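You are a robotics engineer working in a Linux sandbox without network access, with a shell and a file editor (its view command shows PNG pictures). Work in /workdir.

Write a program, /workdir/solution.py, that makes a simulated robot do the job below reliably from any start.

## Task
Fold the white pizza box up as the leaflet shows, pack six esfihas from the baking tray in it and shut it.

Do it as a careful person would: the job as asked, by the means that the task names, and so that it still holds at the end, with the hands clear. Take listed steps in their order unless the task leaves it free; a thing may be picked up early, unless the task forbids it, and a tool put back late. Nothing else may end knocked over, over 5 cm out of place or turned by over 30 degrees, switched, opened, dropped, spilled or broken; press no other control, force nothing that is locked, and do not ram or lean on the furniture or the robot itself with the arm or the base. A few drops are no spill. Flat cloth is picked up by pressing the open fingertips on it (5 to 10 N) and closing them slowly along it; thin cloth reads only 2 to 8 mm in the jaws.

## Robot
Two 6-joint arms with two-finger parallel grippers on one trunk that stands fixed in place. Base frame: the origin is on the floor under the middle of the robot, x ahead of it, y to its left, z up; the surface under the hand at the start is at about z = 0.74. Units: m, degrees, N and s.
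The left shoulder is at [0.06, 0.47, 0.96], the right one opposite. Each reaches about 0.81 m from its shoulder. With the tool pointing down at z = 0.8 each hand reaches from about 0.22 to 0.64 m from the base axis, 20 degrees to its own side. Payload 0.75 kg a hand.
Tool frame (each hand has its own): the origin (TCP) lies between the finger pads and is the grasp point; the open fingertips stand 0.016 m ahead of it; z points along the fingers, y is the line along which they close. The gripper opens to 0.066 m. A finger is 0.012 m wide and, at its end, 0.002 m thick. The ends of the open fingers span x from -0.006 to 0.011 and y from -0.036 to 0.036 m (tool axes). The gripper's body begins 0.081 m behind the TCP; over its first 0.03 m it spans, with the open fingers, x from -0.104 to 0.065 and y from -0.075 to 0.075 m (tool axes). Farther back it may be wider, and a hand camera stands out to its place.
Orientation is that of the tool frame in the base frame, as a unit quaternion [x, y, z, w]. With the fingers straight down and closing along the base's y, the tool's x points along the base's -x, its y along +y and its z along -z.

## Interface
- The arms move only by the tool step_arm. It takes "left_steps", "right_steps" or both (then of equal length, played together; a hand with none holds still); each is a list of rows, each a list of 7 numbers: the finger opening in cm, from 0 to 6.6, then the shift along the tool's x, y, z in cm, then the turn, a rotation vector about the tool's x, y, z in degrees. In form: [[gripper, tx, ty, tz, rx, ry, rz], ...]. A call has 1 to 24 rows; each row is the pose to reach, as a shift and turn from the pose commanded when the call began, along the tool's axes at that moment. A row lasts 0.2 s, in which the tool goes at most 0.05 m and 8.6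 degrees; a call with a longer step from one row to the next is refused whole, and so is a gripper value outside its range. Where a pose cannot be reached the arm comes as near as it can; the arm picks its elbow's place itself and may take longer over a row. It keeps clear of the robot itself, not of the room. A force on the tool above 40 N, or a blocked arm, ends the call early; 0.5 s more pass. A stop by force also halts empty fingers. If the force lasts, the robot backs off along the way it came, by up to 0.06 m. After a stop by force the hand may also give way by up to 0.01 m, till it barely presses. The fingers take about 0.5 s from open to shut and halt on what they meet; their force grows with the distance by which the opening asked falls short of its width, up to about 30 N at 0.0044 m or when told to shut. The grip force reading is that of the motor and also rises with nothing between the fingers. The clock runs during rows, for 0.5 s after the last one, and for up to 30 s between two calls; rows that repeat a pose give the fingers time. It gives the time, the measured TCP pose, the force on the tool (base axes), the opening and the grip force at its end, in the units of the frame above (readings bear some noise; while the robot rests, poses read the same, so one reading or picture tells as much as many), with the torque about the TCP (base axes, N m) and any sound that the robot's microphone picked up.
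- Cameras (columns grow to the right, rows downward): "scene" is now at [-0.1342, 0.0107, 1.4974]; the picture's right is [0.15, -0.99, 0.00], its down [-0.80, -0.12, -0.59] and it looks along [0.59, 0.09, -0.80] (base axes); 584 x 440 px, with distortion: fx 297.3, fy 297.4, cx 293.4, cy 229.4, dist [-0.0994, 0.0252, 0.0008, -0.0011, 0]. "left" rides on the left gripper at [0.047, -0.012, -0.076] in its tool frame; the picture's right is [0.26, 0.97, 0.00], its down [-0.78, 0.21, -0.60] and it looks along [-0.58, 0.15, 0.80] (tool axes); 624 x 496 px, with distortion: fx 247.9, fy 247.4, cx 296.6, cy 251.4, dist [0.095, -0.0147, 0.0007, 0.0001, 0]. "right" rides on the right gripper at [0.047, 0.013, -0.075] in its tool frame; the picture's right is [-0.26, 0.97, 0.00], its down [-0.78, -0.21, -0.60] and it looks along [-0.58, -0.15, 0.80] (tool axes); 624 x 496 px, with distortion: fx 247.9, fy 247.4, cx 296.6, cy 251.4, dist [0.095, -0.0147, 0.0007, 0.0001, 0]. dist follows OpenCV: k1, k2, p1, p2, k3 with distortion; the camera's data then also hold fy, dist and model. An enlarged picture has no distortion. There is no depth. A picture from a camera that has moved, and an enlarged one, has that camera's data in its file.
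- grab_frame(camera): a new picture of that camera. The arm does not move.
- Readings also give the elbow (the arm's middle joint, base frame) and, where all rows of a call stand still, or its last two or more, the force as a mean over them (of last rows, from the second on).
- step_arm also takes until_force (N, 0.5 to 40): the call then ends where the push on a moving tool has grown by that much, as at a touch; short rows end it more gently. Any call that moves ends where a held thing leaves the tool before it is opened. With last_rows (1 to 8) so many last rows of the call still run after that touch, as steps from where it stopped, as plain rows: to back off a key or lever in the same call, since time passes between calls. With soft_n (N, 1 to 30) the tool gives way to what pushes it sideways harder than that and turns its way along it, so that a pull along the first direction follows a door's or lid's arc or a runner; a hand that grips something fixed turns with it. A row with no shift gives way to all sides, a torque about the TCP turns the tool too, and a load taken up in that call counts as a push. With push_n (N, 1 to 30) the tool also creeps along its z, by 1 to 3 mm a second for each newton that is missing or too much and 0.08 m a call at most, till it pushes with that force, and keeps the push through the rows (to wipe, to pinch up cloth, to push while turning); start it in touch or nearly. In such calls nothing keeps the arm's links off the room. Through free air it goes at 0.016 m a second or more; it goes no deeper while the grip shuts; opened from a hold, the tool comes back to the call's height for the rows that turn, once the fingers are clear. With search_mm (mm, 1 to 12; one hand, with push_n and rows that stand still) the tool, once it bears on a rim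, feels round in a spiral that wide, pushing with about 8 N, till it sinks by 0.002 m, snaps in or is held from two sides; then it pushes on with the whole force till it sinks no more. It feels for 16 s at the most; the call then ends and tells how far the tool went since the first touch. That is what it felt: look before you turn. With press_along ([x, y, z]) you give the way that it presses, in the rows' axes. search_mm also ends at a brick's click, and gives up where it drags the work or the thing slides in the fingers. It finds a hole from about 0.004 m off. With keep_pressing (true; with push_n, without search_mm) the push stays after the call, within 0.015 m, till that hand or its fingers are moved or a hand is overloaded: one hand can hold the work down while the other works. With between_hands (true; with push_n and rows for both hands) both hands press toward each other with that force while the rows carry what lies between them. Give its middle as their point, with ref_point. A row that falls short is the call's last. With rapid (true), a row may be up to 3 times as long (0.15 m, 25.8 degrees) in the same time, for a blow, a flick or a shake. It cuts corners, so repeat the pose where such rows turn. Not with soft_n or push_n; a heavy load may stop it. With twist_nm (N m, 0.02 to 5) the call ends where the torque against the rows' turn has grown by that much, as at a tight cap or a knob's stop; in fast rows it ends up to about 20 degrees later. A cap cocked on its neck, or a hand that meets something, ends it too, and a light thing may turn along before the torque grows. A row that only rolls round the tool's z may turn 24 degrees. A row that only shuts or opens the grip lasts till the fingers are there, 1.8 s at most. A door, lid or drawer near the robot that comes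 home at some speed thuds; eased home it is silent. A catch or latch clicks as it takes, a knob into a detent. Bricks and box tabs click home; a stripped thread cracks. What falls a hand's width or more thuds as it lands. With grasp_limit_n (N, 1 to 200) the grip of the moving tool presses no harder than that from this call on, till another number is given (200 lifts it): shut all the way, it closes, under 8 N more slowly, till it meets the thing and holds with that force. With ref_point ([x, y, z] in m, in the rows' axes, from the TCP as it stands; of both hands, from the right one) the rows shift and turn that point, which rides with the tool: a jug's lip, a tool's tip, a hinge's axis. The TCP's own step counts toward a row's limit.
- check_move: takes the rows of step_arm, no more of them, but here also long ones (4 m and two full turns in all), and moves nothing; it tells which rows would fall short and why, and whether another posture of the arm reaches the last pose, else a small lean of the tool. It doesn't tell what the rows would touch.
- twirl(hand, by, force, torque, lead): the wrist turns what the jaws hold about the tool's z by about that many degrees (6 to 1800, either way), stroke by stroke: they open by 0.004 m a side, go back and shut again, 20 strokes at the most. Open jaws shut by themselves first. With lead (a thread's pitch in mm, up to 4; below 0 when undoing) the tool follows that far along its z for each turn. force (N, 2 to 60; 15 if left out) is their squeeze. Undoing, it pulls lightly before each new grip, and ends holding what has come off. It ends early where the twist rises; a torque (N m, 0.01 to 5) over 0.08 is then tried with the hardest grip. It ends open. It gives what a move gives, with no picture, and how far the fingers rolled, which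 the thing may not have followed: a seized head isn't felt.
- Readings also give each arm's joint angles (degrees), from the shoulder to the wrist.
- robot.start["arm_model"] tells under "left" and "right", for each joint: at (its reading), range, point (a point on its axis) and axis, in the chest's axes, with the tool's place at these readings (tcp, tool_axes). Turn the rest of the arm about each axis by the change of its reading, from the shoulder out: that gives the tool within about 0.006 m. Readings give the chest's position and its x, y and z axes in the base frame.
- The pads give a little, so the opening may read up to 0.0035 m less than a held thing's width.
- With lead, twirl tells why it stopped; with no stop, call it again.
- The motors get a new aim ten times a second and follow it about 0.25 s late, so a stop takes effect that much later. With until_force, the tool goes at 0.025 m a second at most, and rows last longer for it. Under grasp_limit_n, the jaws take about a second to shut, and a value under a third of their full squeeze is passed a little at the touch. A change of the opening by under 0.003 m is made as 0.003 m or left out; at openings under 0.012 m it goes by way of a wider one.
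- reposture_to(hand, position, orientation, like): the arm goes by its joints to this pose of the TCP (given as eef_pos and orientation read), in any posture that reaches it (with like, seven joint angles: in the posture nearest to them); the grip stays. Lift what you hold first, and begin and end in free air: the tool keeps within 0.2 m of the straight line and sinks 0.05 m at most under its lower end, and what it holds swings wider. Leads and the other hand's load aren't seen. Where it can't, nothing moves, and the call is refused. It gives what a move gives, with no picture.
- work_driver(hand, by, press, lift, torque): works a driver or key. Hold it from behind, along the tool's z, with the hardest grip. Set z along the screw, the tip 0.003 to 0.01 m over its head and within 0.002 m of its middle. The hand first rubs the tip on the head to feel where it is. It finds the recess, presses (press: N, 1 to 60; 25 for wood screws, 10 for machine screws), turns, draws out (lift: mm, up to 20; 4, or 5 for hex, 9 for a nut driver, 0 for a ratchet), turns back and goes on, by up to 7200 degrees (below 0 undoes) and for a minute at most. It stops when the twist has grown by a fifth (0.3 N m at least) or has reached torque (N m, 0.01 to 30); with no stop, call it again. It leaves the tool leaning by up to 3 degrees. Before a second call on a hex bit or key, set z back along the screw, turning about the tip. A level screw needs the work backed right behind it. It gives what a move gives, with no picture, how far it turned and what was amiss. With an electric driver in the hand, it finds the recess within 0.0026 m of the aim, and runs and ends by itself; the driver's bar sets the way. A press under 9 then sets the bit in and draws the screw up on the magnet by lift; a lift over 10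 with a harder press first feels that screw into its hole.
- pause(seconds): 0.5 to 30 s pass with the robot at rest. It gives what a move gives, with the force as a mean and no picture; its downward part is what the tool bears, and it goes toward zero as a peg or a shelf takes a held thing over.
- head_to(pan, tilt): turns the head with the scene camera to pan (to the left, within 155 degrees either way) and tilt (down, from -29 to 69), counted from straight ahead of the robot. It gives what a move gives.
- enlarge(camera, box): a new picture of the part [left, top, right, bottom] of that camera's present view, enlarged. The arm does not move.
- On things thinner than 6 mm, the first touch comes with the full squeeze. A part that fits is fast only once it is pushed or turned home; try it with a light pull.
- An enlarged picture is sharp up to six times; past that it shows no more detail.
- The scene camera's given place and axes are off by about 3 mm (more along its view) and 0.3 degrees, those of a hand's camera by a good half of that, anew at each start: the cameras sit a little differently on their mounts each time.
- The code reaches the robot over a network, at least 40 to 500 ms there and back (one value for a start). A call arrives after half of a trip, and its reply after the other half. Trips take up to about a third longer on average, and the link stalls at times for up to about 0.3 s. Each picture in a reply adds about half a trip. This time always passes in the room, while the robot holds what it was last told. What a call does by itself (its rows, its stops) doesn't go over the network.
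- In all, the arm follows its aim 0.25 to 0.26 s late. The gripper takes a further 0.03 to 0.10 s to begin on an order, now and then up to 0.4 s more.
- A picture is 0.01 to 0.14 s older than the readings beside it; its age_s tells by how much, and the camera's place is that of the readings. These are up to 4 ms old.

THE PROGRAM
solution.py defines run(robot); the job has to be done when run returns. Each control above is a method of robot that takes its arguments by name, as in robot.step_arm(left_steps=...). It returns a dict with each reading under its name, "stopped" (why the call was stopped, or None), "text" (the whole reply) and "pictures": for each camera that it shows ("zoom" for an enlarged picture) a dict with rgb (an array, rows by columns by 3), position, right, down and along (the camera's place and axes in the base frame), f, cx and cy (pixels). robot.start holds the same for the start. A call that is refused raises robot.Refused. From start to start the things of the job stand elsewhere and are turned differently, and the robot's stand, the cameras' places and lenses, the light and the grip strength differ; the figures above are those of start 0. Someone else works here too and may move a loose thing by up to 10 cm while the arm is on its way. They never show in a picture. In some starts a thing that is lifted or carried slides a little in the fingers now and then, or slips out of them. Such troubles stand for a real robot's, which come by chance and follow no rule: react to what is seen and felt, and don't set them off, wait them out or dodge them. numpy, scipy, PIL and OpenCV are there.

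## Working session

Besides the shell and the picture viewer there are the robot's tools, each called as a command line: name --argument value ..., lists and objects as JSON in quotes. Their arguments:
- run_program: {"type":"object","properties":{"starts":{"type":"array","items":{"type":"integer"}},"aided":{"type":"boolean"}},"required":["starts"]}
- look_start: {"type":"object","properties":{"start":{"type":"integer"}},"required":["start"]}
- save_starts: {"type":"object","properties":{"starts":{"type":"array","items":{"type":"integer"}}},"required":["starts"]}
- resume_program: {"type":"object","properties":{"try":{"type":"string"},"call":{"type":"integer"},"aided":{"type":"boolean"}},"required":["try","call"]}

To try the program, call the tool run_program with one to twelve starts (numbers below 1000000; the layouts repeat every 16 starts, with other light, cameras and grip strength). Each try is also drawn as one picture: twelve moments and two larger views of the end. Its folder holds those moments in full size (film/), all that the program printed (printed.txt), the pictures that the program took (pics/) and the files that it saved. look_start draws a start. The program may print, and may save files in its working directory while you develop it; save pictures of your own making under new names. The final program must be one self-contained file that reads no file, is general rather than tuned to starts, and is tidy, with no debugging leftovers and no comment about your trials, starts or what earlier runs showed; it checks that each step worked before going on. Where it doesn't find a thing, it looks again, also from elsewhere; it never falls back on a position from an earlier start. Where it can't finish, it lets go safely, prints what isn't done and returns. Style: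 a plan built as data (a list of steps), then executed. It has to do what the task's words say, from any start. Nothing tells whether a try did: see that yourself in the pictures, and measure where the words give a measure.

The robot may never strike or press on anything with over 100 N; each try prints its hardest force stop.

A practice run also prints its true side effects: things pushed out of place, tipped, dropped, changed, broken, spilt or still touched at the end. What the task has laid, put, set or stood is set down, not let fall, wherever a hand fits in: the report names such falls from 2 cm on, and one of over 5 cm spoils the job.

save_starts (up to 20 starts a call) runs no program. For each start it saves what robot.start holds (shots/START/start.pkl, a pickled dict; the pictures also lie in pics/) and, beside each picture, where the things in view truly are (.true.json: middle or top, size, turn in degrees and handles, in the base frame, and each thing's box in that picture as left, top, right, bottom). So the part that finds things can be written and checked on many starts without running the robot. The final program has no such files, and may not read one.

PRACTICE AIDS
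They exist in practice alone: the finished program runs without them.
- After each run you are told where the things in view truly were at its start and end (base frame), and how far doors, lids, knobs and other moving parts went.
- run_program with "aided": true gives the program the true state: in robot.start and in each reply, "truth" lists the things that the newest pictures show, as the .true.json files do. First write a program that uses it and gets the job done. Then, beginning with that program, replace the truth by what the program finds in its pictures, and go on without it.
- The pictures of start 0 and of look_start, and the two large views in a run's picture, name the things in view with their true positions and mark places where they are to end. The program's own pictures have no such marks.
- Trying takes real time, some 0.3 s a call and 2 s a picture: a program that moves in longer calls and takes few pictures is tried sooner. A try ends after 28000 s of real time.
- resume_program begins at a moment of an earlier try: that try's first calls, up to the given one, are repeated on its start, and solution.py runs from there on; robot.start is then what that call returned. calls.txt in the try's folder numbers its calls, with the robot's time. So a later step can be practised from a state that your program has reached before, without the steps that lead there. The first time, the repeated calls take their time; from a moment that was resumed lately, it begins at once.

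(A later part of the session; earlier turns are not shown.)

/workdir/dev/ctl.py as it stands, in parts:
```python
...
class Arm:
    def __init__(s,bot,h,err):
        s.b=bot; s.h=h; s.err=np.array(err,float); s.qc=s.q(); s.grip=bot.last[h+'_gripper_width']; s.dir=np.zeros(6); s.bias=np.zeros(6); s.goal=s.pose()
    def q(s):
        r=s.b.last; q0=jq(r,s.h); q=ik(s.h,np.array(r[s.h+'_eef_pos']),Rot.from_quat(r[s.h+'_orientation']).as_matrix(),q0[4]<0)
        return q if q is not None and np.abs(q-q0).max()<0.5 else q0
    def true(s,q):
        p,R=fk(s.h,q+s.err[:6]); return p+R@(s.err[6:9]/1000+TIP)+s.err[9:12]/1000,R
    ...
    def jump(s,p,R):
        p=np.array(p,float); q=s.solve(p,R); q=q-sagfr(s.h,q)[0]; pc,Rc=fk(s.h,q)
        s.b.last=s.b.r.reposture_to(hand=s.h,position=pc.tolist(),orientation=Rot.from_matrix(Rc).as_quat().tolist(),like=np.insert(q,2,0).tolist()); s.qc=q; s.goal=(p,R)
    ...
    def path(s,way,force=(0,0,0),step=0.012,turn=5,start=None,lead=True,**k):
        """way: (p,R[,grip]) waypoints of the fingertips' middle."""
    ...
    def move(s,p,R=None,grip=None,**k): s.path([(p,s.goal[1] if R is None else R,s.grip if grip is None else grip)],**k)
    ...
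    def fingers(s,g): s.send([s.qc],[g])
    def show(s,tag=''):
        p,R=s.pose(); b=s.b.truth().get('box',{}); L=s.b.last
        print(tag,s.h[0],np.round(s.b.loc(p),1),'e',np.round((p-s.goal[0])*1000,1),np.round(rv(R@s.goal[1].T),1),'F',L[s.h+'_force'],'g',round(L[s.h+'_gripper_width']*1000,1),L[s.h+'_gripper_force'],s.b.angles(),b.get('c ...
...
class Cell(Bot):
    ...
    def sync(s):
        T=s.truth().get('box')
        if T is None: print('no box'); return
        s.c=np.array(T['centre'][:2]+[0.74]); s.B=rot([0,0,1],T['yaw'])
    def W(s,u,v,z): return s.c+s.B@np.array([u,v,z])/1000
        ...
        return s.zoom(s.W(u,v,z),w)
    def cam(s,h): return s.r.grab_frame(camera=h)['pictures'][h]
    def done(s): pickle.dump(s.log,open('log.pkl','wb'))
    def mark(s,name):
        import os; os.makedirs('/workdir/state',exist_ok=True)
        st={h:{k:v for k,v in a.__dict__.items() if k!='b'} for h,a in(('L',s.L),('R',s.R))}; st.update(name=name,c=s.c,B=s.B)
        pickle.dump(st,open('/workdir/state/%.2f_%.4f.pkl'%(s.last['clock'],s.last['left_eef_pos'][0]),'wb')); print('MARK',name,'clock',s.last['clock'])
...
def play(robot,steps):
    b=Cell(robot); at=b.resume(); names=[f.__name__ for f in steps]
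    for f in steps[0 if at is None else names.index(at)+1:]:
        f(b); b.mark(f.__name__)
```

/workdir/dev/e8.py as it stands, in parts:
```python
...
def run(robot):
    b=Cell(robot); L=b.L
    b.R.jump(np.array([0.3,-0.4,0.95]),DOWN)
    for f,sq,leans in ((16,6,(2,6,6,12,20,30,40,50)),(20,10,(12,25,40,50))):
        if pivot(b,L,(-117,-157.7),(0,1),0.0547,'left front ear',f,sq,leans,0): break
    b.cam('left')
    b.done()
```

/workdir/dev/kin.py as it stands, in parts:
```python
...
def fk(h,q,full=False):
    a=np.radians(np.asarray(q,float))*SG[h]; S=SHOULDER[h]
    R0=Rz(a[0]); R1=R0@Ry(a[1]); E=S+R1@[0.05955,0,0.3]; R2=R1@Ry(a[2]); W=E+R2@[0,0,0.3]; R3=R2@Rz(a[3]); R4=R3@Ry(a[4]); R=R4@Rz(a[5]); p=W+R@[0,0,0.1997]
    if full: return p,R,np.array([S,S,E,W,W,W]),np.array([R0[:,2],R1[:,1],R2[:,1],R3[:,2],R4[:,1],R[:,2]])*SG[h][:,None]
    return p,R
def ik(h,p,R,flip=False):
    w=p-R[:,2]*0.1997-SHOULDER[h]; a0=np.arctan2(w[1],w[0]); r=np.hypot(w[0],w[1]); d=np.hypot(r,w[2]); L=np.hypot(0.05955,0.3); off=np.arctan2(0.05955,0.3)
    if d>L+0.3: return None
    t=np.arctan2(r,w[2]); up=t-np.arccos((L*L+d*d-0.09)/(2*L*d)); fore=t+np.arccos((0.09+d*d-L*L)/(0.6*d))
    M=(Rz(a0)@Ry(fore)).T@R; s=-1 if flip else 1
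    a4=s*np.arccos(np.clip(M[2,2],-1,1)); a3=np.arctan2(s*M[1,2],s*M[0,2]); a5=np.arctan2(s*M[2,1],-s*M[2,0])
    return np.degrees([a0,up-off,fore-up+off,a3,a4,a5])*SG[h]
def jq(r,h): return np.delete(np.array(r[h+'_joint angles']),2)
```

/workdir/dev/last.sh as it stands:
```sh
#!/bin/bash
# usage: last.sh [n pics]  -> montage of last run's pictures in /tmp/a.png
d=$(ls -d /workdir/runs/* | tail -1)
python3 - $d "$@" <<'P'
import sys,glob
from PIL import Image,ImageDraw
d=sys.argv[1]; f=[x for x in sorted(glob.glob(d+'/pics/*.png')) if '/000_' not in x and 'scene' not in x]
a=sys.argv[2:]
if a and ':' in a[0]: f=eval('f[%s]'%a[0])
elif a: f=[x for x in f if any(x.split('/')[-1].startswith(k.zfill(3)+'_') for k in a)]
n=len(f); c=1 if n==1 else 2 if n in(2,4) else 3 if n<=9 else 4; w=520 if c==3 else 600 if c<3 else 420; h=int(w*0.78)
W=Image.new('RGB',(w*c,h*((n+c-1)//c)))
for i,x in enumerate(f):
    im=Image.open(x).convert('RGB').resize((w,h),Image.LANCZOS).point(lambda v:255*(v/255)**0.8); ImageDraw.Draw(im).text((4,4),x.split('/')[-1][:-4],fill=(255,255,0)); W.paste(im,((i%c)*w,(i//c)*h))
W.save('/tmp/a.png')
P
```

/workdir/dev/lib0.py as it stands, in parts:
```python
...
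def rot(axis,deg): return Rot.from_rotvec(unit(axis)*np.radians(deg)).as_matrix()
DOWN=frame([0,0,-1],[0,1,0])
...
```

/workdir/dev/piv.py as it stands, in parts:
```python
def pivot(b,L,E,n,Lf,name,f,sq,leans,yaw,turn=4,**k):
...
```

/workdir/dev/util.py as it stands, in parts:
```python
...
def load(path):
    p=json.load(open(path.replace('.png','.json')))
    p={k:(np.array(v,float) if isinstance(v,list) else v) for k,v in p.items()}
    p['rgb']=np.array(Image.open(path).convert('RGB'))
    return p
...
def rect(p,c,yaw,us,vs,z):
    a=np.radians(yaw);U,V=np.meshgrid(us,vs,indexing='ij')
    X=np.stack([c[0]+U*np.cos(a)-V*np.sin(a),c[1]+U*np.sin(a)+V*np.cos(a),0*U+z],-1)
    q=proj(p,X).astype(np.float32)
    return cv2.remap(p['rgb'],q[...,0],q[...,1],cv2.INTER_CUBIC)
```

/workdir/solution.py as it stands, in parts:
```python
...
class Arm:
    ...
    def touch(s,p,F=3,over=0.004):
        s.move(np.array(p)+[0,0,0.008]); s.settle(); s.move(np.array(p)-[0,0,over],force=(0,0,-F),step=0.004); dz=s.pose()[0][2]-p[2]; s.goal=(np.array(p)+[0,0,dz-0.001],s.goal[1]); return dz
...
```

```bash
cd /workdir/dev; cat > mock.py <<'E'
"""dry run: python mock.py START [clock-state-file]; arms follow commands exactly"""
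import sys,pickle,json,numpy as np,runpy,io,contextlib,os
from scipy.spatial.transform import Rotation as Rot
G=runpy.run_path('/workdir/solution.py'); ik,fk=G['ik'],G['fk']
class Robot:
    Refused=ValueError
    def __init__(s,n):
        s.start=pickle.load(open('/workdir/shots/%d/start.pkl'%n,'rb')); 
        import glob
        T=[]
        for f in glob.glob('/workdir/shots/%d/**/*scene*.true.json'%n,recursive=True): T=json.load(open(f))
        s.start['truth']=T if isinstance(T,list) else T.get('things',T); s.start['stopped']=None; s.start['text']=''; s.s=dict(s.start); s.n=0
    def set(s,h,p,R,g=None):
        q=ik(h,p,R); q=q+G['sagfr'](h,q)[0] if q is not None else None
        if q is None: raise RuntimeError('unreachable %s %s'%(h,p))
        s.cmd=getattr(s,'cmd',{}); s.cmd[h]=(p,R); p,R=fk(h,q)
        s.s=dict(s.s); s.s[h+'_eef_pos']=p.tolist(); s.s[h+'_orientation']=Rot.from_matrix(R).as_quat().tolist(); s.s[h+'_joint angles']=np.insert(q,2,0).tolist(); s.s['clock']+=0.0137
        if g is not None: s.s[h+'_gripper_width']=g
    def reposture_to(s,hand,position,orientation,like=None): s.n+=1; s.set(hand,np.array(position),Rot.from_quat(orientation).as_matrix()); return s.s
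    def step_arm(s,**k):
        s.n+=1
        for h in('left','right'):
            if h+'_steps' in k:
                r=np.array(k[h+'_steps'][-1]); p,R=getattr(s,'cmd',{}).get(h) or (np.array(s.s[h+'_eef_pos']),Rot.from_quat(s.s[h+'_orientation']).as_matrix())
                s.set(h,p+R@r[1:4]/100,R@Rot.from_rotvec(np.radians(r[4:])).as_matrix(),r[0]/100)
        return s.s
    def grab_frame(s,camera): return s.start
    def enlarge(s,camera,box): return {'pictures':{'zoom':None}}
    def pause(s,seconds): return s.s
    def head_to(s,pan,tilt): return s.s
r=Robot(int(sys.argv[1])); os.chdir('/tmp'); out=io.StringIO()
try:
    with contextlib.redirect_stdout(out): G['run'](r)
    print('mock ok, calls',r.n)
except Exception as e:
    import traceback; print('\n'.join(l[:120] for l in out.getvalue().split('\n')[-4:])); print(''.join(traceback.format_exc().split('\n  File')[-5:])[-900:])
E
cat > e9.py <<'E'
def ear1(b):
    b.R.jump(np.array([0.3,-0.4,0.95]),DOWN)
    pivot(b,b.L,(-117,-157.7),(0,1),0.0547,'left front ear',16,4,(12,24,33),0)
def ear2(b):
    b.L.jump(np.array([0.38,0.42,0.92]),DOWN); L=b.R; b.sync()
    def fork(t,g,z=6,v=-99): R=b.B@rot([1,0,0],t)@DOWN; return b.W(-120,v,z)-R[:,1]*g/2,R,g
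    def atB(t,g,v,z): R=b.B@rot([1,0,0],t)@DOWN; return b.W(-120,v,z)+R[:,1]*g/2,R,g
    L.jump(*atB(45,.066,-175,80)[:2])
    L.path([atB(45,.04,-170,30),atB(45,.04,-170,3),atB(45,.04,-143,3)]); L.show('under')
    L.path([fork(45,.025,14,-112),fork(20,.02,12,-104)]); L.show('fork'); b.cam('right')
    for t,g in((0,.02),(0,.012),(0,.008)): L.path([fork(t,g,10)]); L.fingers(g); L.show('close')
    L.fingers(0.06); L.show('open')
    for t in(-20,-35):
        L.path([fork(0,.012,10),fork(t,.012,10)]); L.fingers(.012); L.show('over')
        L.path([fork(0,.066,10,-70)]); L.show('open')
    b.cam('right')
def run(robot): play(robot,[ear1,ear2])
E
cat > mk.sh <<'E'
#!/bin/bash
cd /workdir/dev; cat lib0.py kin.py ctl.py piv.py $1 > ../solution.py; python mock.py ${2:-6}
E
chmod +x mk.sh; ls ../shots/6 ../shots/6/pics; ./mk.sh e9.py
```

```text
../shots/6:
pics
start.pkl

../shots/6/pics:
000_left.json
000_left.png
000_left.true.json
000_right.json
000_right.png
000_right.true.json
000_scene.json
000_scene.png
000_scene.true.json
close r [-123.  -102.9    3.8] e [-3.   0.  -6.2] [-0.6  0.1  0.1] F [0.2, -0.5, 0.0] g 8.0 0.1 {} [0.413, 0.142, 0.741]
['']
open r [-123.  -102.9    3.8] e [-3.   0.  -6.2] [-0.6  0.1  0.1] F [0.2, -0.5, 0.0] g 60.0 0.1 {} [0.413, 0.142, 0.741]

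dir/solution.py", line 156, in play
    f(b); b.mark(f.__name__)
    ~^^^ "/workdir/solution.py", line 188, in ear2
    L.path([fork(0,.012,10),fork(t,.012,10)]); L.fingers(.012); L.show('over')
    ~~~~~~^^^^^^^^^^^^^^^^^^^^^^^^^^^^^^^^^^^ "/workdir/solution.py", line 104, in path
    for i in range(1,n+1): D.append(s.solve(p0+(p-p0)*i/n,R0@Rot.from_rotvec(np.radians(r)*i/n).as_matrix())); G.append(g0+(g-g0)*i/n)
                                    ~~~~~~~^^^^^^^^^^^^^^^^^^^^^^^^^^^^^^^^^^^^^^^^^^^^^^^^^^^^^^^^^^^^^^^^^ "/workdir/solution.py", line 80, in solve
    if (q<LIM[:,0]+2).any() or (q>LIM[:,1]-2).any() or q[2]<18: raise ValueError('limit %s %s'%(p,q))
                                                                ^^^^^^^^^^^^^^^^^^^^^^^^^^^^^^^^^^^^^
ValueError: limit [0.29484604 0.03519305 0.75153909] [67.06097434 71.97141531 24.53522741 -4.45453869 95.56705587 68.64209306]
```

```bash
cd /workdir/dev; python - <<'E'
s=open('e9.py').read()
s=s.replace("    for t in(-20,-35):\n","""    L.move(L.goal[0]+[0,0,0.08]); L.jump(np.array([0.3,-0.3,0.95]),DOWN)
def ear3(b):
    L=b.L; b.sync()
    def fork(t,g,z=6,v=-99): R=b.B@rot([1,0,0],t)@DOWN; return b.W(-120,v,z)-R[:,1]*g/2,R,g
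    L.jump(*fork(0,.066,100,-85)[:2]); L.path([fork(0,.066,10,-85)])
    for t in(-20,-40):
""").replace("b.cam('right')\ndef run","b.cam('left')\ndef run").replace("[ear1,ear2]","[ear1,ear2,ear3]").replace("fork(t,.012,10)]","fork(t,.012,10,-99-t*0.15)]")
open('e9.py','w').write(s)
E
./mk.sh e9.py
```

```text
mock ok, calls 36
```

resume_program --try "020_start6" --call 14 --aided true

```text
start 6: the program crashed; ended at 28 s after 0 calls; force stops 0; side effects: none; picture: runs/021_start6/film.png
truly, at the start (base frame, m): white pizza box middle [0.413, 0.142, 0.741], turned 1.0 degrees; esfiha middle [0.474, -0.345, 0.753], turned 1.0 degrees; white pizza box inside top [0.412, 0.144, 0.743], turned 1.0 degrees; esfiha middle [0.397, -0.318, 0.753], turned 51.0 degrees; esfiha middle [0.502, -0.268, 0.753], turned -99.0 degrees; esfiha middle [0.452, -0.163, 0.753], turned -149.0 degrees; esfiha middle [0.424, -0.24, 0.753], turned -49.0 degrees; esfiha middle [0.529, -0.19, 0.753], turned 161.0 degrees; white pizza box front wall middle [0.415, 0.014, 0.741], turned to -0.0 degrees (shut 90.0, open 0.0); white pizza box left front ear middle [0.292, 0.01, 0.741], turned to 0.0 degrees (shut 90.0, open 0.0); white pizza box wall top middle [0.416, -0.011, 0.741], turned to 0.0 degrees (shut 90.0, open 0.0); white pizza box inner wall middle [0.416, -0.035, 0.741], turned to 0.0 degrees (shut 90.0, open 0.0); white pizza box left side middle [0.289, 0.14, 0.741], turned to 0.0 degrees (shut 90.0, open 0.0); white pizza box right front ear middle [0.538, 0.014, 0.741], turned to 0.0 degrees (shut 90.0, open 0.0); white pizza box right side middle [0.536, 0.145, 0.741], turned to 0.0 degrees (shut 90.0, open 0.0); baking tray middle [0.463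, -0.254, 0.744], turned 161.0 degrees
truly, at the end (base frame, m): white pizza box middle [0.413, 0.148, 0.742], turned 0.0 degrees; esfiha middle [0.474, -0.345, 0.753], turned 1.0 degrees; white pizza box inside top [0.413, 0.149, 0.743], turned 0.0 degrees; esfiha middle [0.397, -0.318, 0.753], turned 51.0 degrees; esfiha middle [0.502, -0.268, 0.753], turned -99.0 degrees; esfiha middle [0.452, -0.163, 0.753], turned -149.0 degrees; esfiha middle [0.424, -0.24, 0.753], turned -49.0 degrees; esfiha middle [0.529, -0.19, 0.753], turned 161.0 degrees; white pizza box left front ear middle [0.29, 0.018, 0.749], turned to 16.3 degrees (shut 90.0, open 0.0); white pizza box front wall middle [0.413, 0.019, 0.742], turned to 0.0 degrees (shut 90.0, open 0.0); white pizza box wall top middle [0.413, -0.006, 0.742], turned to -0.0 degrees (shut 90.0, open 0.0); white pizza box inner wall middle [0.413, -0.03, 0.742], turned to -0.0 degrees (shut 90.0, open 0.0); white pizza box left side middle [0.289, 0.147, 0.742], turned to -0.0 degrees (shut 90.0, open 0.0); white pizza box right front ear middle [0.536, 0.018, 0.742], turned to 0.0 degrees (shut 90.0, open 0.0); white pizza box left back ear middle [0.289, 0.275, 0.742], turned to 0.0 degrees (shut 90.0, open 0.0); white pizza box right side middle [0.536, 0.148, 0.742], turned to -0.0 degrees (shut 90.0, open 0.0)
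truly, parts that move: white pizza box front wall turns from 90 (shut) to 0 (open) degrees: -0 at the start, -0 to -0 on the way, 0 at the end; white pizza box left front ear turns from 90 (shut) to 0 (open) degrees: 0 at the start, 0 to 41.2 on the way, 16.3 at the end; white pizza box wall top turns from 90 (shut) to 0 (open) degrees: 0 at the start, 0 to 0 on the way, -0 at the end; white pizza box inner wall turns from 90 (shut) to 0 (open) degrees: 0 at the start, 0 to 0 on the way, -0 at the end; white pizza box left side turns from 90 (shut) to 0 (open) degrees: 0 at the start, 0 to 0 on the way, -0 at the end; white pizza box right front ear turns from 90 (shut) to 0 (open) degrees: 0 at the start, 0 to 0 on the way, 0 at the end; white pizza box right side turns from 90 (shut) to 0 (open) degrees: 0 at the start, 0 to 0 on the way, -0 at the end; white pizza box left back ear turns from 90 (shut) to 0 (open) degrees: 0 at the start, 0 to 0 on the way, 0 at the end
Traceback (most recent call last):
  File "solution.py", line 196, in run
    def run(robot): play(robot,[ear1,ear2,ear3])
                    ~~~~^^^^^^^^^^^^^^^^^^^^^^^^
  File "solution.py", line 154, in play
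    b=Cell(robot); at=b.resume(); names=[f.__name__ for f in steps]
                      ~~~~~~~~^^
  File "solution.py", line 152, in resume
    st=pickle.load(open('/workdir/state/%.2f_%.4f.pkl'%(s.last['clock'],s.last['left_eef_pos'][0]),'rb')); s.L.__dict__.update(st['L']); s.R.__dict__.update(st['R']); s.c=st['c']; s.B=st['B']; return st['name']
                   ~~~~^^^^^^^^^^^^^^^^^^^^^^^^^^^^^^^^^^^^^^^^^^^^^^^^^^^^^^^^^^^^^^^^^^^^^^^^^^^^^^^^^
FileNotFoundError: [Errno 2] No such file or directory: '/workdir/state/28.00_0.2941.pkl'
```

```bash
cd /workdir; ls -la state runs/020_start6 runs/021_start6; tail -3 runs/020_start6/calls.txt; tail -3 runs/021_start6/calls.txt
```

```text
runs/020_start6:
total 820
drwxr-xr-x  4 agent agent   4096 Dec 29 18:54 .
drwxr-xr-x 22 agent agent   4096 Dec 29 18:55 ..
-rw-r--r--  1 agent agent    259 Jan  1  1970 calls.txt
drwxr-xr-x  2 agent agent   4096 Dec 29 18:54 film
-rw-r--r--  1 agent agent 795505 Jan  1  1970 film.png
drwxr-xr-x  2 agent agent   4096 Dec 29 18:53 pics
-rw-r--r--  1 agent agent   2623 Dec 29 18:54 printed.txt
-rw-r--r--  1 agent agent  13191 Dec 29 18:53 solution.py

runs/021_start6:
total 816
drwxr-xr-x  3 agent agent   4096 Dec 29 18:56 .
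drwxr-xr-x 22 agent agent   4096 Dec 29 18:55 ..
-rw-r--r--  1 agent agent    259 Jan  1  1970 calls.txt
drwxr-xr-x  2 agent agent   4096 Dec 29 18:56 film
-rw-r--r--  1 agent agent 795505 Jan  1  1970 film.png
-rw-r--r--  1 agent agent    978 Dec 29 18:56 printed.txt
-rw-r--r--  1 agent agent  13530 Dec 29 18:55 solution.py

state:
total 24
drwxr-xr-x 2 agent agent 4096 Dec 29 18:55 .
drwxr-xr-x 8 agent agent 4096 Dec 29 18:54 ..
-rw-r--r-- 1 agent agent 1447 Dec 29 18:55 0.21_0.2934.pkl
-rw-r--r-- 1 agent agent 1345 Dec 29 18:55 0.38_0.3816.pkl
-rw-r--r-- 1 agent agent 1447 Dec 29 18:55 0.49_0.2921.pkl
-rw-r--r-- 1 agent agent 1447 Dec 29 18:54 28.00_0.2942.pkl
12 24.2 s step_arm
13 25.6 s step_arm
14 28.0 s step_arm
12 24.2 s step_arm
13 25.6 s step_arm
14 28.0 s step_arm
```

```bash
cd /workdir/dev; rm ../state/0.*; python - <<'E'
s=open('ctl.py').read()
s=s.replace("st=pickle.load(open('/workdir/state/%.2f_%.4f.pkl'%(s.last['clock'],s.last['left_eef_pos'][0]),'rb'));","import glob; f=min(glob.glob('/workdir/state/*.pkl'),key=lambda f:np.abs(np.array(f[15:-4].split('_'),float)-[s.last['clock'],s.last['left_eef_pos'][0]])@[1,300]); st=pickle.load(open(f,'rb'));")
s=s.replace("import os; os.makedirs('/workdir/state',exist_ok=True)","if s.last['clock']<5 or s.last.get('mock'): return")
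open('ctl.py','w').write(s)
s=open('mock.py').read()
s=s.replace("s.start['text']=''","s.start['text']='clock'; s.start['mock']=1")
open('mock.py','w').write(s)
E
./mk.sh e9.py
```

```text
mock ok, calls 36
```

resume_program --try "020_start6" --call 14 --aided true

```text
start 6: the program ran to its end; ended at 69 s after 23 calls; force stops 0; side effects: none; picture: runs/022_start6/film.png
truly, at the start (base frame, m): white pizza box middle [0.413, 0.142, 0.741], turned 1.0 degrees; esfiha middle [0.474, -0.345, 0.753], turned 1.0 degrees; white pizza box inside top [0.412, 0.144, 0.743], turned 1.0 degrees; esfiha middle [0.397, -0.318, 0.753], turned 51.0 degrees; esfiha middle [0.502, -0.268, 0.753], turned -99.0 degrees; esfiha middle [0.452, -0.163, 0.753], turned -149.0 degrees; esfiha middle [0.424, -0.24, 0.753], turned -49.0 degrees; esfiha middle [0.529, -0.19, 0.753], turned 161.0 degrees; white pizza box front wall middle [0.415, 0.014, 0.741], turned to -0.0 degrees (shut 90.0, open 0.0); white pizza box left front ear middle [0.292, 0.01, 0.741], turned to 0.0 degrees (shut 90.0, open 0.0); white pizza box wall top middle [0.416, -0.011, 0.741], turned to 0.0 degrees (shut 90.0, open 0.0); white pizza box inner wall middle [0.416, -0.035, 0.741], turned to 0.0 degrees (shut 90.0, open 0.0); white pizza box left side middle [0.289, 0.14, 0.741], turned to 0.0 degrees (shut 90.0, open 0.0); white pizza box right front ear middle [0.538, 0.014, 0.741], turned to 0.0 degrees (shut 90.0, open 0.0); white pizza box right side middle [0.536, 0.145, 0.741], turned to 0.0 degrees (shut 90.0, open 0.0); baking tray middle [0.463, -0.254, 0.744], turned 161.0 degrees
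truly, at the end (base frame, m): white pizza box middle [0.405, 0.157, 0.742], turned 0.0 degrees; esfiha middle [0.474, -0.345, 0.753], turned 1.0 degrees; white pizza box inside top [0.405, 0.159, 0.743], turned 0.0 degrees; esfiha middle [0.397, -0.318, 0.753], turned 51.0 degrees; esfiha middle [0.502, -0.268, 0.753], turned -99.0 degrees; esfiha middle [0.452, -0.163, 0.753], turned -149.0 degrees; esfiha middle [0.424, -0.24, 0.753], turned -49.0 degrees; esfiha middle [0.529, -0.19, 0.753], turned 161.0 degrees; white pizza box left front ear middle [0.282, 0.041, 0.765], turned to 60.3 degrees (shut 90.0, open 0.0); white pizza box left side middle [0.282, 0.158, 0.742], turned to 0.0 degrees (shut 90.0, open 0.0); white pizza box front wall middle [0.405, 0.029, 0.742], turned to 0.0 degrees (shut 90.0, open 0.0); white pizza box wall top middle [0.405, 0.004, 0.742], turned to -0.0 degrees (shut 90.0, open 0.0); white pizza box inner wall middle [0.405, -0.02, 0.742], turned to 0.0 degrees (shut 90.0, open 0.0); white pizza box left back ear middle [0.283, 0.285, 0.742], turned to 0.3 degrees (shut 90.0, open 0.0); white pizza box right front ear middle [0.528, 0.027, 0.742], turned to 0.0 degrees (shut 90.0, open 0.0); white pizza box right side middle [0.529, 0.157, 0.742], turned to 0.0 degrees (shut 90.0, open 0.0)
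truly, parts that move: white pizza box front wall turns from 90 (shut) to 0 (open) degrees: -0 at the start, -0 to -0 on the way, 0 at the end; white pizza box left front ear turns from 90 (shut) to 0 (open) degrees: 0 at the start, 0 to 115.2 on the way, 60.3 at the end; white pizza box wall top turns from 90 (shut) to 0 (open) degrees: 0 at the start, 0 to 0 on the way, -0 at the end; white pizza box inner wall turns from 90 (shut) to 0 (open) degrees: 0 at the start, 0 to 0 on the way, 0 at the end; white pizza box left side turns from 90 (shut) to 0 (open) degrees: 0 at the start, 0 to 0 on the way, 0 at the end; white pizza box right front ear turns from 90 (shut) to 0 (open) degrees: 0 at the start, 0 to 0 on the way, 0 at the end; white pizza box right side turns from 90 (shut) to 0 (open) degrees: 0 at the start, 0 to 0 on the way, 0 at the end; white pizza box left back ear turns from 90 (shut) to 0 (open) degrees: 0 at the start, 0 to 0.3 on the way, 0.3 at the end
under r [-119.8 -129.7   17.4] e [ 0.2 -0.8  0.2] [ 0.1 -0.1 -0. ] F [-2.7, -4.3, 3.4] g 40.3 0.0 {'left front ear': 16.3} [0.413, 0.148, 0.742] 0.0 
fork r [-120.2 -111.9   10.3] e [-0.2  1.5  1.7] [ 0.4 -0.2 -0.2] F [-3.5, -7.8, 3.6] g 19.8 2.1 {'left front ear': 35.5} [0.412, 0.16, 0.742] -1.0 
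close r [-118.3 -106.1   17.2] e [1.7 2.9 7.2] [ 1.  -0.6 -0.2] F [-4.4, -9.4, 5.9] g 20.8 2.6 {'left front ear': 53.6} [0.413, 0.161, 0.742] -1.0 
['stopped in row 2 (right hand): the held thing left the tool; the commanded pose is now the measured one']
STOP stopped in row 2 (right hand): the held thing left the tool; the commanded pose is now the measured one
close r [-118.8 -100.4   18.2] e [1.2 4.6 8.2] [ 1.1 -0.5 -0. ] F [-0.5, 1.1, 0.7] g 11.6 1.8 {'left front ear': 70.0} [0.41, 0.159, 0.742] 0.0 
close r [-120.9  -99.8   12.4] e [-0.9  3.2  2.4] [ 0.4 -0.   0.1] F [-3.5, -7.2, 5.1] g 6.6 1.4 {'left front ear': 79.2} [0.409, 0.153, 0.742] 0.0 
open r [-121.5 -101.9    8.9] e [-1.5  1.1 -1.1] [-0.2  0.2  0.3] F [-1.4, -4.2, 3.0] g 60.1 0.3 {'left front ear': 45.9} [0.409, 0.154, 0.742] 0.0 
MARK ear2 clock 52.4
over l [-119.8 -101.4   12. ] e [ 0.2  0.3 -0.1] [ 0.2 -0.   0.1] F [3.6, -6.6, -4.8] g 12.2 0.5 {'left front ear': 93.2} [0.409, 0.158, 0.742] 0.0 
open l [-119.1 -102.3   10.6] e [0.9 0.7 0.6] [ 0.  -0.   0.1] F [-3.1, 6.1, 1.9] g 65.3 0.0 {'left front ear': 48.1} [0.409, 0.161, 0.742] 0.0 
over l [-120.8  -97.5   13.6] e [-0.8  0.  -0.3] [ 0.3  0.  -0.3] F [1.1, -2.3, 1.4] g 10.2 0.3 {'left front ear': 115.2} [0.406, 0.156, 0.743] 0.0 1
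open l [-120.3 -102.7   10.3] e [-0.3  0.3  0.3] [-0.2 -0.  -0.2] F [-3.2, 7.5, 3.3] g 65.3 0.0 {'left front ear': 60.3} [0.405, 0.157, 0.742] 0.0 
MARK ear3 clock 68.2
```

```bash
cd /workdir/dev
cat > e10.py <<'E'
def ear1(b):
    b.R.jump(np.array([0.3,-0.4,0.95]),DOWN)
    pivot(b,b.L,(-117,-157.7),(0,1),0.0547,'left front ear',16,4,(12,24,33),0)
def spat(b):
    L,R=b.L,b.R; b.sync()
    H=b.B@rot([1,0,0],-30)@rot([0,0,1],90)@DOWN; P=b.W(-10,-45,3)
    L.move(L.goal[0]+[0,0.05,0.03]); L.jump(P+[0,0,0.06],H); L.touch(P,2); L.move(L.goal[0],force=(0,0,-20)); L.show('hold')
    Q=b.B@rot([1,0,0],52)@DOWN
    def atB(du,v,z,g=0.066): return b.W(-101.5-du,v,z)+Q[:,1]*g/2,Q,g
    R.jump(*atB(35,-175,70)[:2]); R.path([atB(35,-170,20)]); dz=R.touch(atB(35,-165,0)[0],1)*1000; R.show('touch')
    R.path([atB(36,-115,dz)],force=(0,0,-1)); R.show('under')
    R.path([atB(38,-100,dz)],force=(0,0,-1)); R.show('under')
    R.path([atB(38,-88,dz)],force=(0,0,-1)); R.show('under'); b.cam('right')
    for du,z in((38,8),(30,18),(20,24),(8,26),(-8,26),(-20,22),(-28,15),(-32,8)):
        R.path([atB(du,-85,z+dz)]); R.show('arc %d %d'%(du,z))
        if du in(20,-8,-32): b.cam('right')
    R.move(R.goal[0]+[0,-0.01,0.07]); R.show('off'); b.cam('right')
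def run(robot): play(robot,[ear1,spat])
E
./mk.sh e10.py
```

```text
mock ok, calls 42
```

resume_program --try "020_start6" --call 14 --aided true

```text
start 6: the program ran to its end; ended at 69 s after 31 calls; force stops 1, the hardest at 40 N; side effects: none; picture: runs/023_start6/film.png
truly, at the start (base frame, m): white pizza box middle [0.413, 0.142, 0.741], turned 1.0 degrees; esfiha middle [0.474, -0.345, 0.753], turned 1.0 degrees; white pizza box inside top [0.412, 0.144, 0.743], turned 1.0 degrees; esfiha middle [0.397, -0.318, 0.753], turned 51.0 degrees; esfiha middle [0.502, -0.268, 0.753], turned -99.0 degrees; esfiha middle [0.452, -0.163, 0.753], turned -149.0 degrees; esfiha middle [0.424, -0.24, 0.753], turned -49.0 degrees; esfiha middle [0.529, -0.19, 0.753], turned 161.0 degrees; white pizza box front wall middle [0.415, 0.014, 0.741], turned to -0.0 degrees (shut 90.0, open 0.0); white pizza box left front ear middle [0.292, 0.01, 0.741], turned to 0.0 degrees (shut 90.0, open 0.0); white pizza box wall top middle [0.416, -0.011, 0.741], turned to 0.0 degrees (shut 90.0, open 0.0); white pizza box inner wall middle [0.416, -0.035, 0.741], turned to 0.0 degrees (shut 90.0, open 0.0); white pizza box left side middle [0.289, 0.14, 0.741], turned to 0.0 degrees (shut 90.0, open 0.0); white pizza box right front ear middle [0.538, 0.014, 0.741], turned to 0.0 degrees (shut 90.0, open 0.0); white pizza box right side middle [0.536, 0.145, 0.741], turned to 0.0 degrees (shut 90.0, open 0.0); baking tray middle [0.463, -0.254, 0.744], turned 161.0 degrees
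truly, at the end (base frame, m): white pizza box middle [0.436, 0.172, 0.742], turned 2.0 degrees; esfiha middle [0.474, -0.345, 0.753], turned 1.0 degrees; white pizza box inside top [0.436, 0.174, 0.743], turned 2.0 degrees; esfiha middle [0.397, -0.318, 0.753], turned 51.0 degrees; esfiha middle [0.502, -0.268, 0.753], turned -99.0 degrees; esfiha middle [0.452, -0.163, 0.753], turned -149.0 degrees; esfiha middle [0.424, -0.24, 0.753], turned -49.0 degrees; white pizza box front wall middle [0.44, 0.044, 0.742], turned to 0.1 degrees (shut 90.0, open 0.0); white pizza box left front ear middle [0.318, 0.044, 0.759], turned to 35.2 degrees (shut 90.0, open 0.0); white pizza box wall top middle [0.44, 0.019, 0.742], turned to -0.0 degrees (shut 90.0, open 0.0); white pizza box left side middle [0.313, 0.169, 0.744], turned to 5.4 degrees (shut 90.0, open 0.0); white pizza box inner wall middle [0.441, -0.005, 0.742], turned to -0.0 degrees (shut 90.0, open 0.0); white pizza box right side middle [0.559, 0.176, 0.742], turned to 0.3 degrees (shut 90.0, open 0.0); white pizza box right front ear middle [0.563, 0.045, 0.742], turned to 0.0 degrees (shut 90.0, open 0.0); white pizza box back wall middle [0.433, 0.301, 0.742], turned to -0.0 degrees (shut 90.0, open 0.0); white pizza box left back ear middle [0.31, 0.296, 0.744], turned to 1.2 degrees (shut 90.0, open 0.0)
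truly, parts that move: white pizza box front wall turns from 90 (shut) to 0 (open) degrees: -0 at the start, -0 to 0.1 on the way, 0.1 at the end; white pizza box left front ear turns from 90 (shut) to 0 (open) degrees: 0 at the start, 0 to 45.6 on the way, 35.2 at the end; white pizza box wall top turns from 90 (shut) to 0 (open) degrees: 0 at the start, 0 to 0 on the way, -0 at the end; white pizza box inner wall turns from 90 (shut) to 0 (open) degrees: 0 at the start, 0 to 0 on the way, -0 at the end; white pizza box left side turns from 90 (shut) to 0 (open) degrees: 0 at the start, 0 to 16.3 on the way, 5.4 at the end; white pizza box right front ear turns from 90 (shut) to 0 (open) degrees: 0 at the start, 0 to 0.1 on the way, 0 at the end; white pizza box right side turns from 90 (shut) to 0 (open) degrees: 0 at the start, 0 to 0.3 on the way, 0.3 at the end; white pizza box left back ear turns from 90 (shut) to 0 (open) degrees: 0 at the start, 0 to 1.2 on the way, 1.2 at the end
left front ear': 16.3} [0.414, 0.146, 0.741] 0.0 
under r [-131.2  -97.6   27.6] e [ 6.3 -2.9  0. ] [-0.2 -0.3 -0.7] F [-2.0, -7.5, 5.8] g 65.7 0.1 {'left front ear': 27.1} [0.414, 0.146, 0.741] 0.0 
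under r [-131.6  -86.    27.5] e [ 7.9 -6.3 -0.1] [-0.4  0.1 -0.8] F [-5.0, -16.4, 11.3] g 66.0 0.0 {'left front ear': 38.2, 'left side': 1.1} [0.414, 0.146, 0.741] 0.0 
under r [-129.   -78.8   27.5] e [ 10.5 -11.1   0. ] [-0.5  0.2 -1.4] F [-8.5, -29.2, 19.8] g 66.0 0.1 {'left front ear': 40.2, 'left side': 6.0} [0.415, 0.148, 0.741] 0.0 
arc 38 8 r [-128.8  -78.    27.1] e [ 10.7 -13.3  -8.4] [-1.3  0.5 -1.4] F [-2.8, -18.7, 3.4] g 66.0 0.1 {'left front ear': 39.7, 'left side': 6.0} [0.415, 0.148, 0.741] 0.0 
arc 30 18 r [-128.8  -77.3   27.9] e [  2.7 -12.6 -17.6] [-2.   0.8 -0.9] F [0.2, -5.7, -9.0] g 66.0 0.0 {'left front ear': 41.0, 'left side': 7.8} [0.415, 0.149, 0.741] -1.0 
arc 20 24 r [-129.1  -77.6   29.3] e [ -7.6 -12.9 -22.3] [-2.9  1.5  0.3] F [-5.7, -9.0, -9.5] g 66.0 0.7 {'left front ear': 42.9, 'left side': 10.3} [0.415, 0.149, 0.741] -1.0 
arc 8 26 r [-128.1  -74.8   30.6] e [-18.6 -10.2 -22.9] [-2.7  1.4  1.2] F [-10.4, -15.4, -1.4] g 66.0 0.4 {'left front ear': 44.1, 'left side': 13.6} [0.417, 0.15, 0.741] -1.0 
arc -8 26 r [-121.7  -68.8   31.4] e [-28.2  -4.1 -22.1] [-2.7  1.9  2.4] F [-14.5, -17.4, 0.2] g 66.0 0.3 {'left front ear': 44.8, 'left side': 16.3} [0.424, 0.155, 0.741] -2.0 
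arc -20 22 r [-113.5  -65.1   28.6] e [-32.   -0.5 -21. ] [-2.3  2.   3. ] F [-14.4, -16.1, -0.3] g 66.0 0.2 {'left front ear': 44.0, 'left side': 14.1} [0.428, 0.158, 0.741] -2.0 
arc -28 15 r [-110.   -62.5   27.3] e [-36.5   2.2 -15.2] [-2.2  2.2  3.6] F [-20.0, -24.3, 11.4] g 66.0 0.1 {'left front ear': 45.6, 'left side': 13.0} [0.43, 0.16, 0.741] -2.0 
['stopped in row 2 (right hand): the force on the tool passed its limit at 40 N (the readings are from after the stop); the commanded pose is now the measured one']
STOP stopped in row 2 (right hand): the force on the tool passed its limit at 40 N (the readings are from after the stop); the commanded pose is now the measured one
arc -32 8 r [-108.5  -61.    27.4] e [-39.    3.7  -8.1] [-1.3  2.5  4.1] F [0.8, 0.3, 0.0] g 65.3 0.0 {'left front ear': 42.9, 'left side': 11.2} [0.431, 0.161, 0.742] -2.0 
off r [-70.6 -76.3 102.3] e [-1.1 -1.6 -3.2] [-0.7 -0.1 -0.2] F [3.8, 5.8, -3.9] g 66.0 0.0 {'left front ear': 35.2, 'left side': 5.4, 'left back ear': 1.2} [0.436, 0.172, 0.742] 2.0 
MARK spat clock 68.3
```

```bash
cd /workdir; head -5 runs/023_start6/printed.txt; bash dev/last.sh 0:4
```

```text
hold l [ -8.9 -45.5   3.7] e [ 1.1 -0.5  0.7] [-0.2 -0.   0.9] F [3.6, -2.8, 17.9] g 65.3 0.0 {'left front ear': 16.3} [0.414, 0.146, 0.741] 0.0 
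touch r [-136.6 -144.6   27.5] e [-0.1  0.1  1. ] [ 0.3 -0.1  0. ] F [-5.5, -15.7, 17.8] g 65.0 0.1 {'left front ear': 16.3} [0.414, 0.146, 0.741] 0.0 
under r [-131.2  -97.6   27.6] e [ 6.3 -2.9  0. ] [-0.2 -0.3 -0.7] F [-2.0, -7.5, 5.8] g 65.7 0.1 {'left front ear': 27.1} [0.414, 0.146, 0.741] 0.0 
under r [-131.6  -86.    27.5] e [ 7.9 -6.3 -0.1] [-0.4  0.1 -0.8] F [-5.0, -16.4, 11.3] g 66.0 0.0 {'left front ear': 38.2, 'left side': 1.1} [0.414, 0.146, 0.741] 0.0 
under r [-129.   -78.8   27.5] e [ 10.5 -11.1   0. ] [-0.5  0.2 -1.4] F [-8.5, -29.2, 19.8] g 66.0 0.1 {'left front ear': 40.2, 'left side': 6.0} [0.415, 0.148, 0.741] 0.0 
```

View /tmp/a.png

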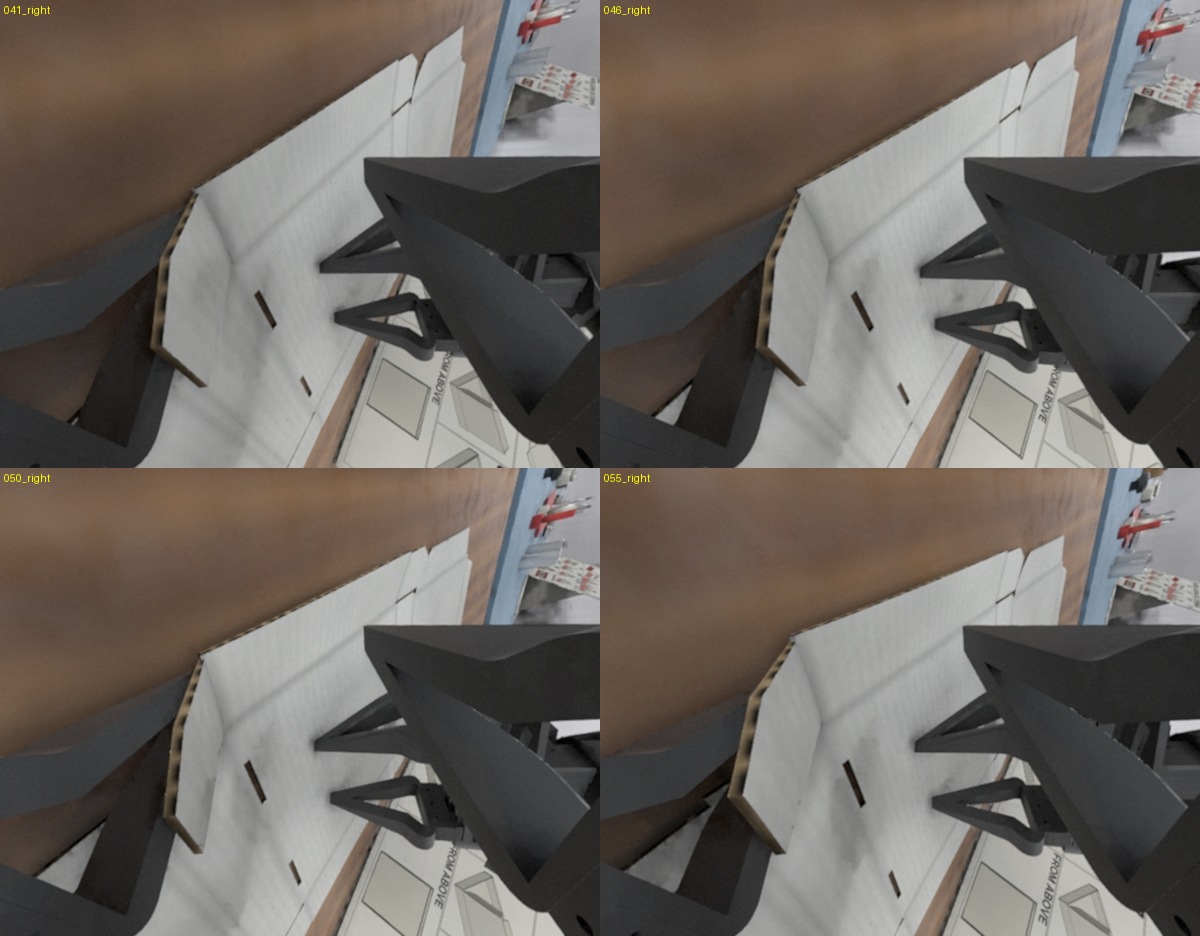

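```bash
cd /workdir/dev
cat util.py top.py | head -40; python - <<'E'
import json
for n in range(16):
    T=json.load(open('/workdir/shots/%d/pics/000_scene.true.json'%n))
    T=T if isinstance(T,list) else T.get('things')
    print(n,[(t['name'][:8],t['centre'][:2],t.get('yaw'),t.get('size')) for t in T if t['name'] in('leaflet','baking tray')])
E
```

```text
import json,numpy as np,cv2
from PIL import Image
def load(path):
    p=json.load(open(path.replace('.png','.json')))
    p={k:(np.array(v,float) if isinstance(v,list) else v) for k,v in p.items()}
    p['rgb']=np.array(Image.open(path).convert('RGB'))
    return p
def proj(p,X):
    d=np.asarray(X,float)-p['position']
    z=d@p['along'];x=d@p['right']/z;y=d@p['down']/z
    if 'dist' in p:
        k1,k2,p1,p2,k3=p['dist'];r=x*x+y*y;s=1+k1*r+k2*r*r+k3*r**3
        x,y=x*s+2*p1*x*y+p2*(r+2*x*x),y*s+p1*(r+2*y*y)+2*p2*x*y
    return np.stack([x*p['f']+p['cx'],y*p.get('fy',p['f'])+p['cy']],-1)
def rect(p,c,yaw,us,vs,z):
    a=np.radians(yaw);U,V=np.meshgrid(us,vs,indexing='ij')
    X=np.stack([c[0]+U*np.cos(a)-V*np.sin(a),c[1]+U*np.sin(a)+V*np.cos(a),0*U+z],-1)
    q=proj(p,X).astype(np.float32)
    return cv2.remap(p['rgb'],q[...,0],q[...,1],cv2.INTER_CUBIC)
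from util import *
ims=[]
for i in range(16):
    p=load(f'../shots/{i}/pics/000_scene.png')
    im=np.ascontiguousarray(rect(p,[0,0],0,np.arange(0.95,0.1,-0.003),np.arange(0.85,-0.6,-0.003),0.74))
    im=(255*(im/255)**0.7).astype(np.uint8)
    for x in np.arange(0.2,0.9,0.1): cv2.line(im,(0,int((0.95-x)/0.003)),(8,int((0.95-x)/0.003)),(255,255,0),1)
    for y in (0.47,-0.47): cv2.circle(im,(int((0.85-y)/0.003),int((0.95-0.06)/0.003)),200,(0,255,0),1)
    cv2.putText(im,str(i),(10,20),0,0.7,(255,255,0),2)
    ims.append(im)
Image.fromarray(np.vstack([np.hstack(ims[i:i+4]) for i in range(0,16,4)])).save('/tmp/a.png')
p=load('../shots/0/pics/000_scene.png')
im=rect(p,[0,0],0,np.arange(0.3,0.0,-0.001),np.array([-0.2,0,0.2]),0.833)
for j in range(3): print(0.3-0.001*np.argmin(np.diff(im[:,j,0].astype(float))))
0 [('baking t', [0.476, -0.208], -81.0, [0.175, 0.26, 0.009])]
1 [('leaflet', [0.682, 0.249], -84.0, [0.42, 0.193, 0.265])]
2 []
3 [('baking t', [0.421, -0.191], -83.0, [0.175, 0.26, 0.009])]
4 [('baking t', [0.337, -0.142], 169.0, [0.175, 0.26, 0.009])]
5 [('baking t', [0.536, -0.191], -127.0, [0.175, 0.26, 0.009])]
6 [('baking t', [0.463, -0.254], 161.0, [0.175, 0.26, 0.009])]
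7 [('baking t', [0.371, -0.085], -35.0, [0.175, 0.26, 0.009])]
8 []
9 [('baking t', [0.531, -0.161], 104.0, [0.175, 0.26, 0.009])]
10 [('baking t', [0.468, -0.192], -25.0, [0.175, 0.26, 0.009])]
11 []
12 [('baking t', [0.418, -0.194], 140.0, [0.175, 0.26, 0.009])]
13 [('baking t', [0.403, -0.175], 62.0, [0.175, 0.26, 0.009])]
14 [('baking t', [0.379, -0.103], -76.0, [0.175, 0.26, 0.009])]
15 [('baking t', [0.377, -0.238], -17.0, [0.175, 0.26, 0.009])]
```

```bash
cd /workdir/dev; python - <<'E'
from util import *
ims=[]
for i in range(16):
    p=load(f'../shots/{i}/pics/000_scene.png'); s=0.004
    im=np.ascontiguousarray(rect(p,[0,0],0,np.arange(0.95,0.1,-s),np.arange(1.1,-0.5,-s),0.74))
    im=(255*(im/255)**0.7).astype(np.uint8)
    for x in np.arange(0.2,0.9,0.1): cv2.line(im,(0,int((0.95-x)/s)),(8,int((0.95-x)/s)),(255,255,0),1)
    for y in np.arange(-0.4,1.05,0.1): cv2.line(im,(int((1.1-y)/s),200),(int((1.1-y)/s),212),(255,0,0) if abs(y%0.5)<0.01 or abs(y%0.5)>0.49 else(255,255,0),1)
    for y in (0.47,-0.47): cv2.circle(im,(int((1.1-y)/s),int((0.95-0.06)/s)),150,(0,255,0),1)
    cv2.putText(im,str(i),(10,20),0,0.7,(255,255,0),2)
    ims.append(im)
Image.fromarray(np.vstack([np.hstack(ims[i:i+4]) for i in range(0,16,4)])).save('/tmp/a.png')
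E
```

```text
(no output)
```

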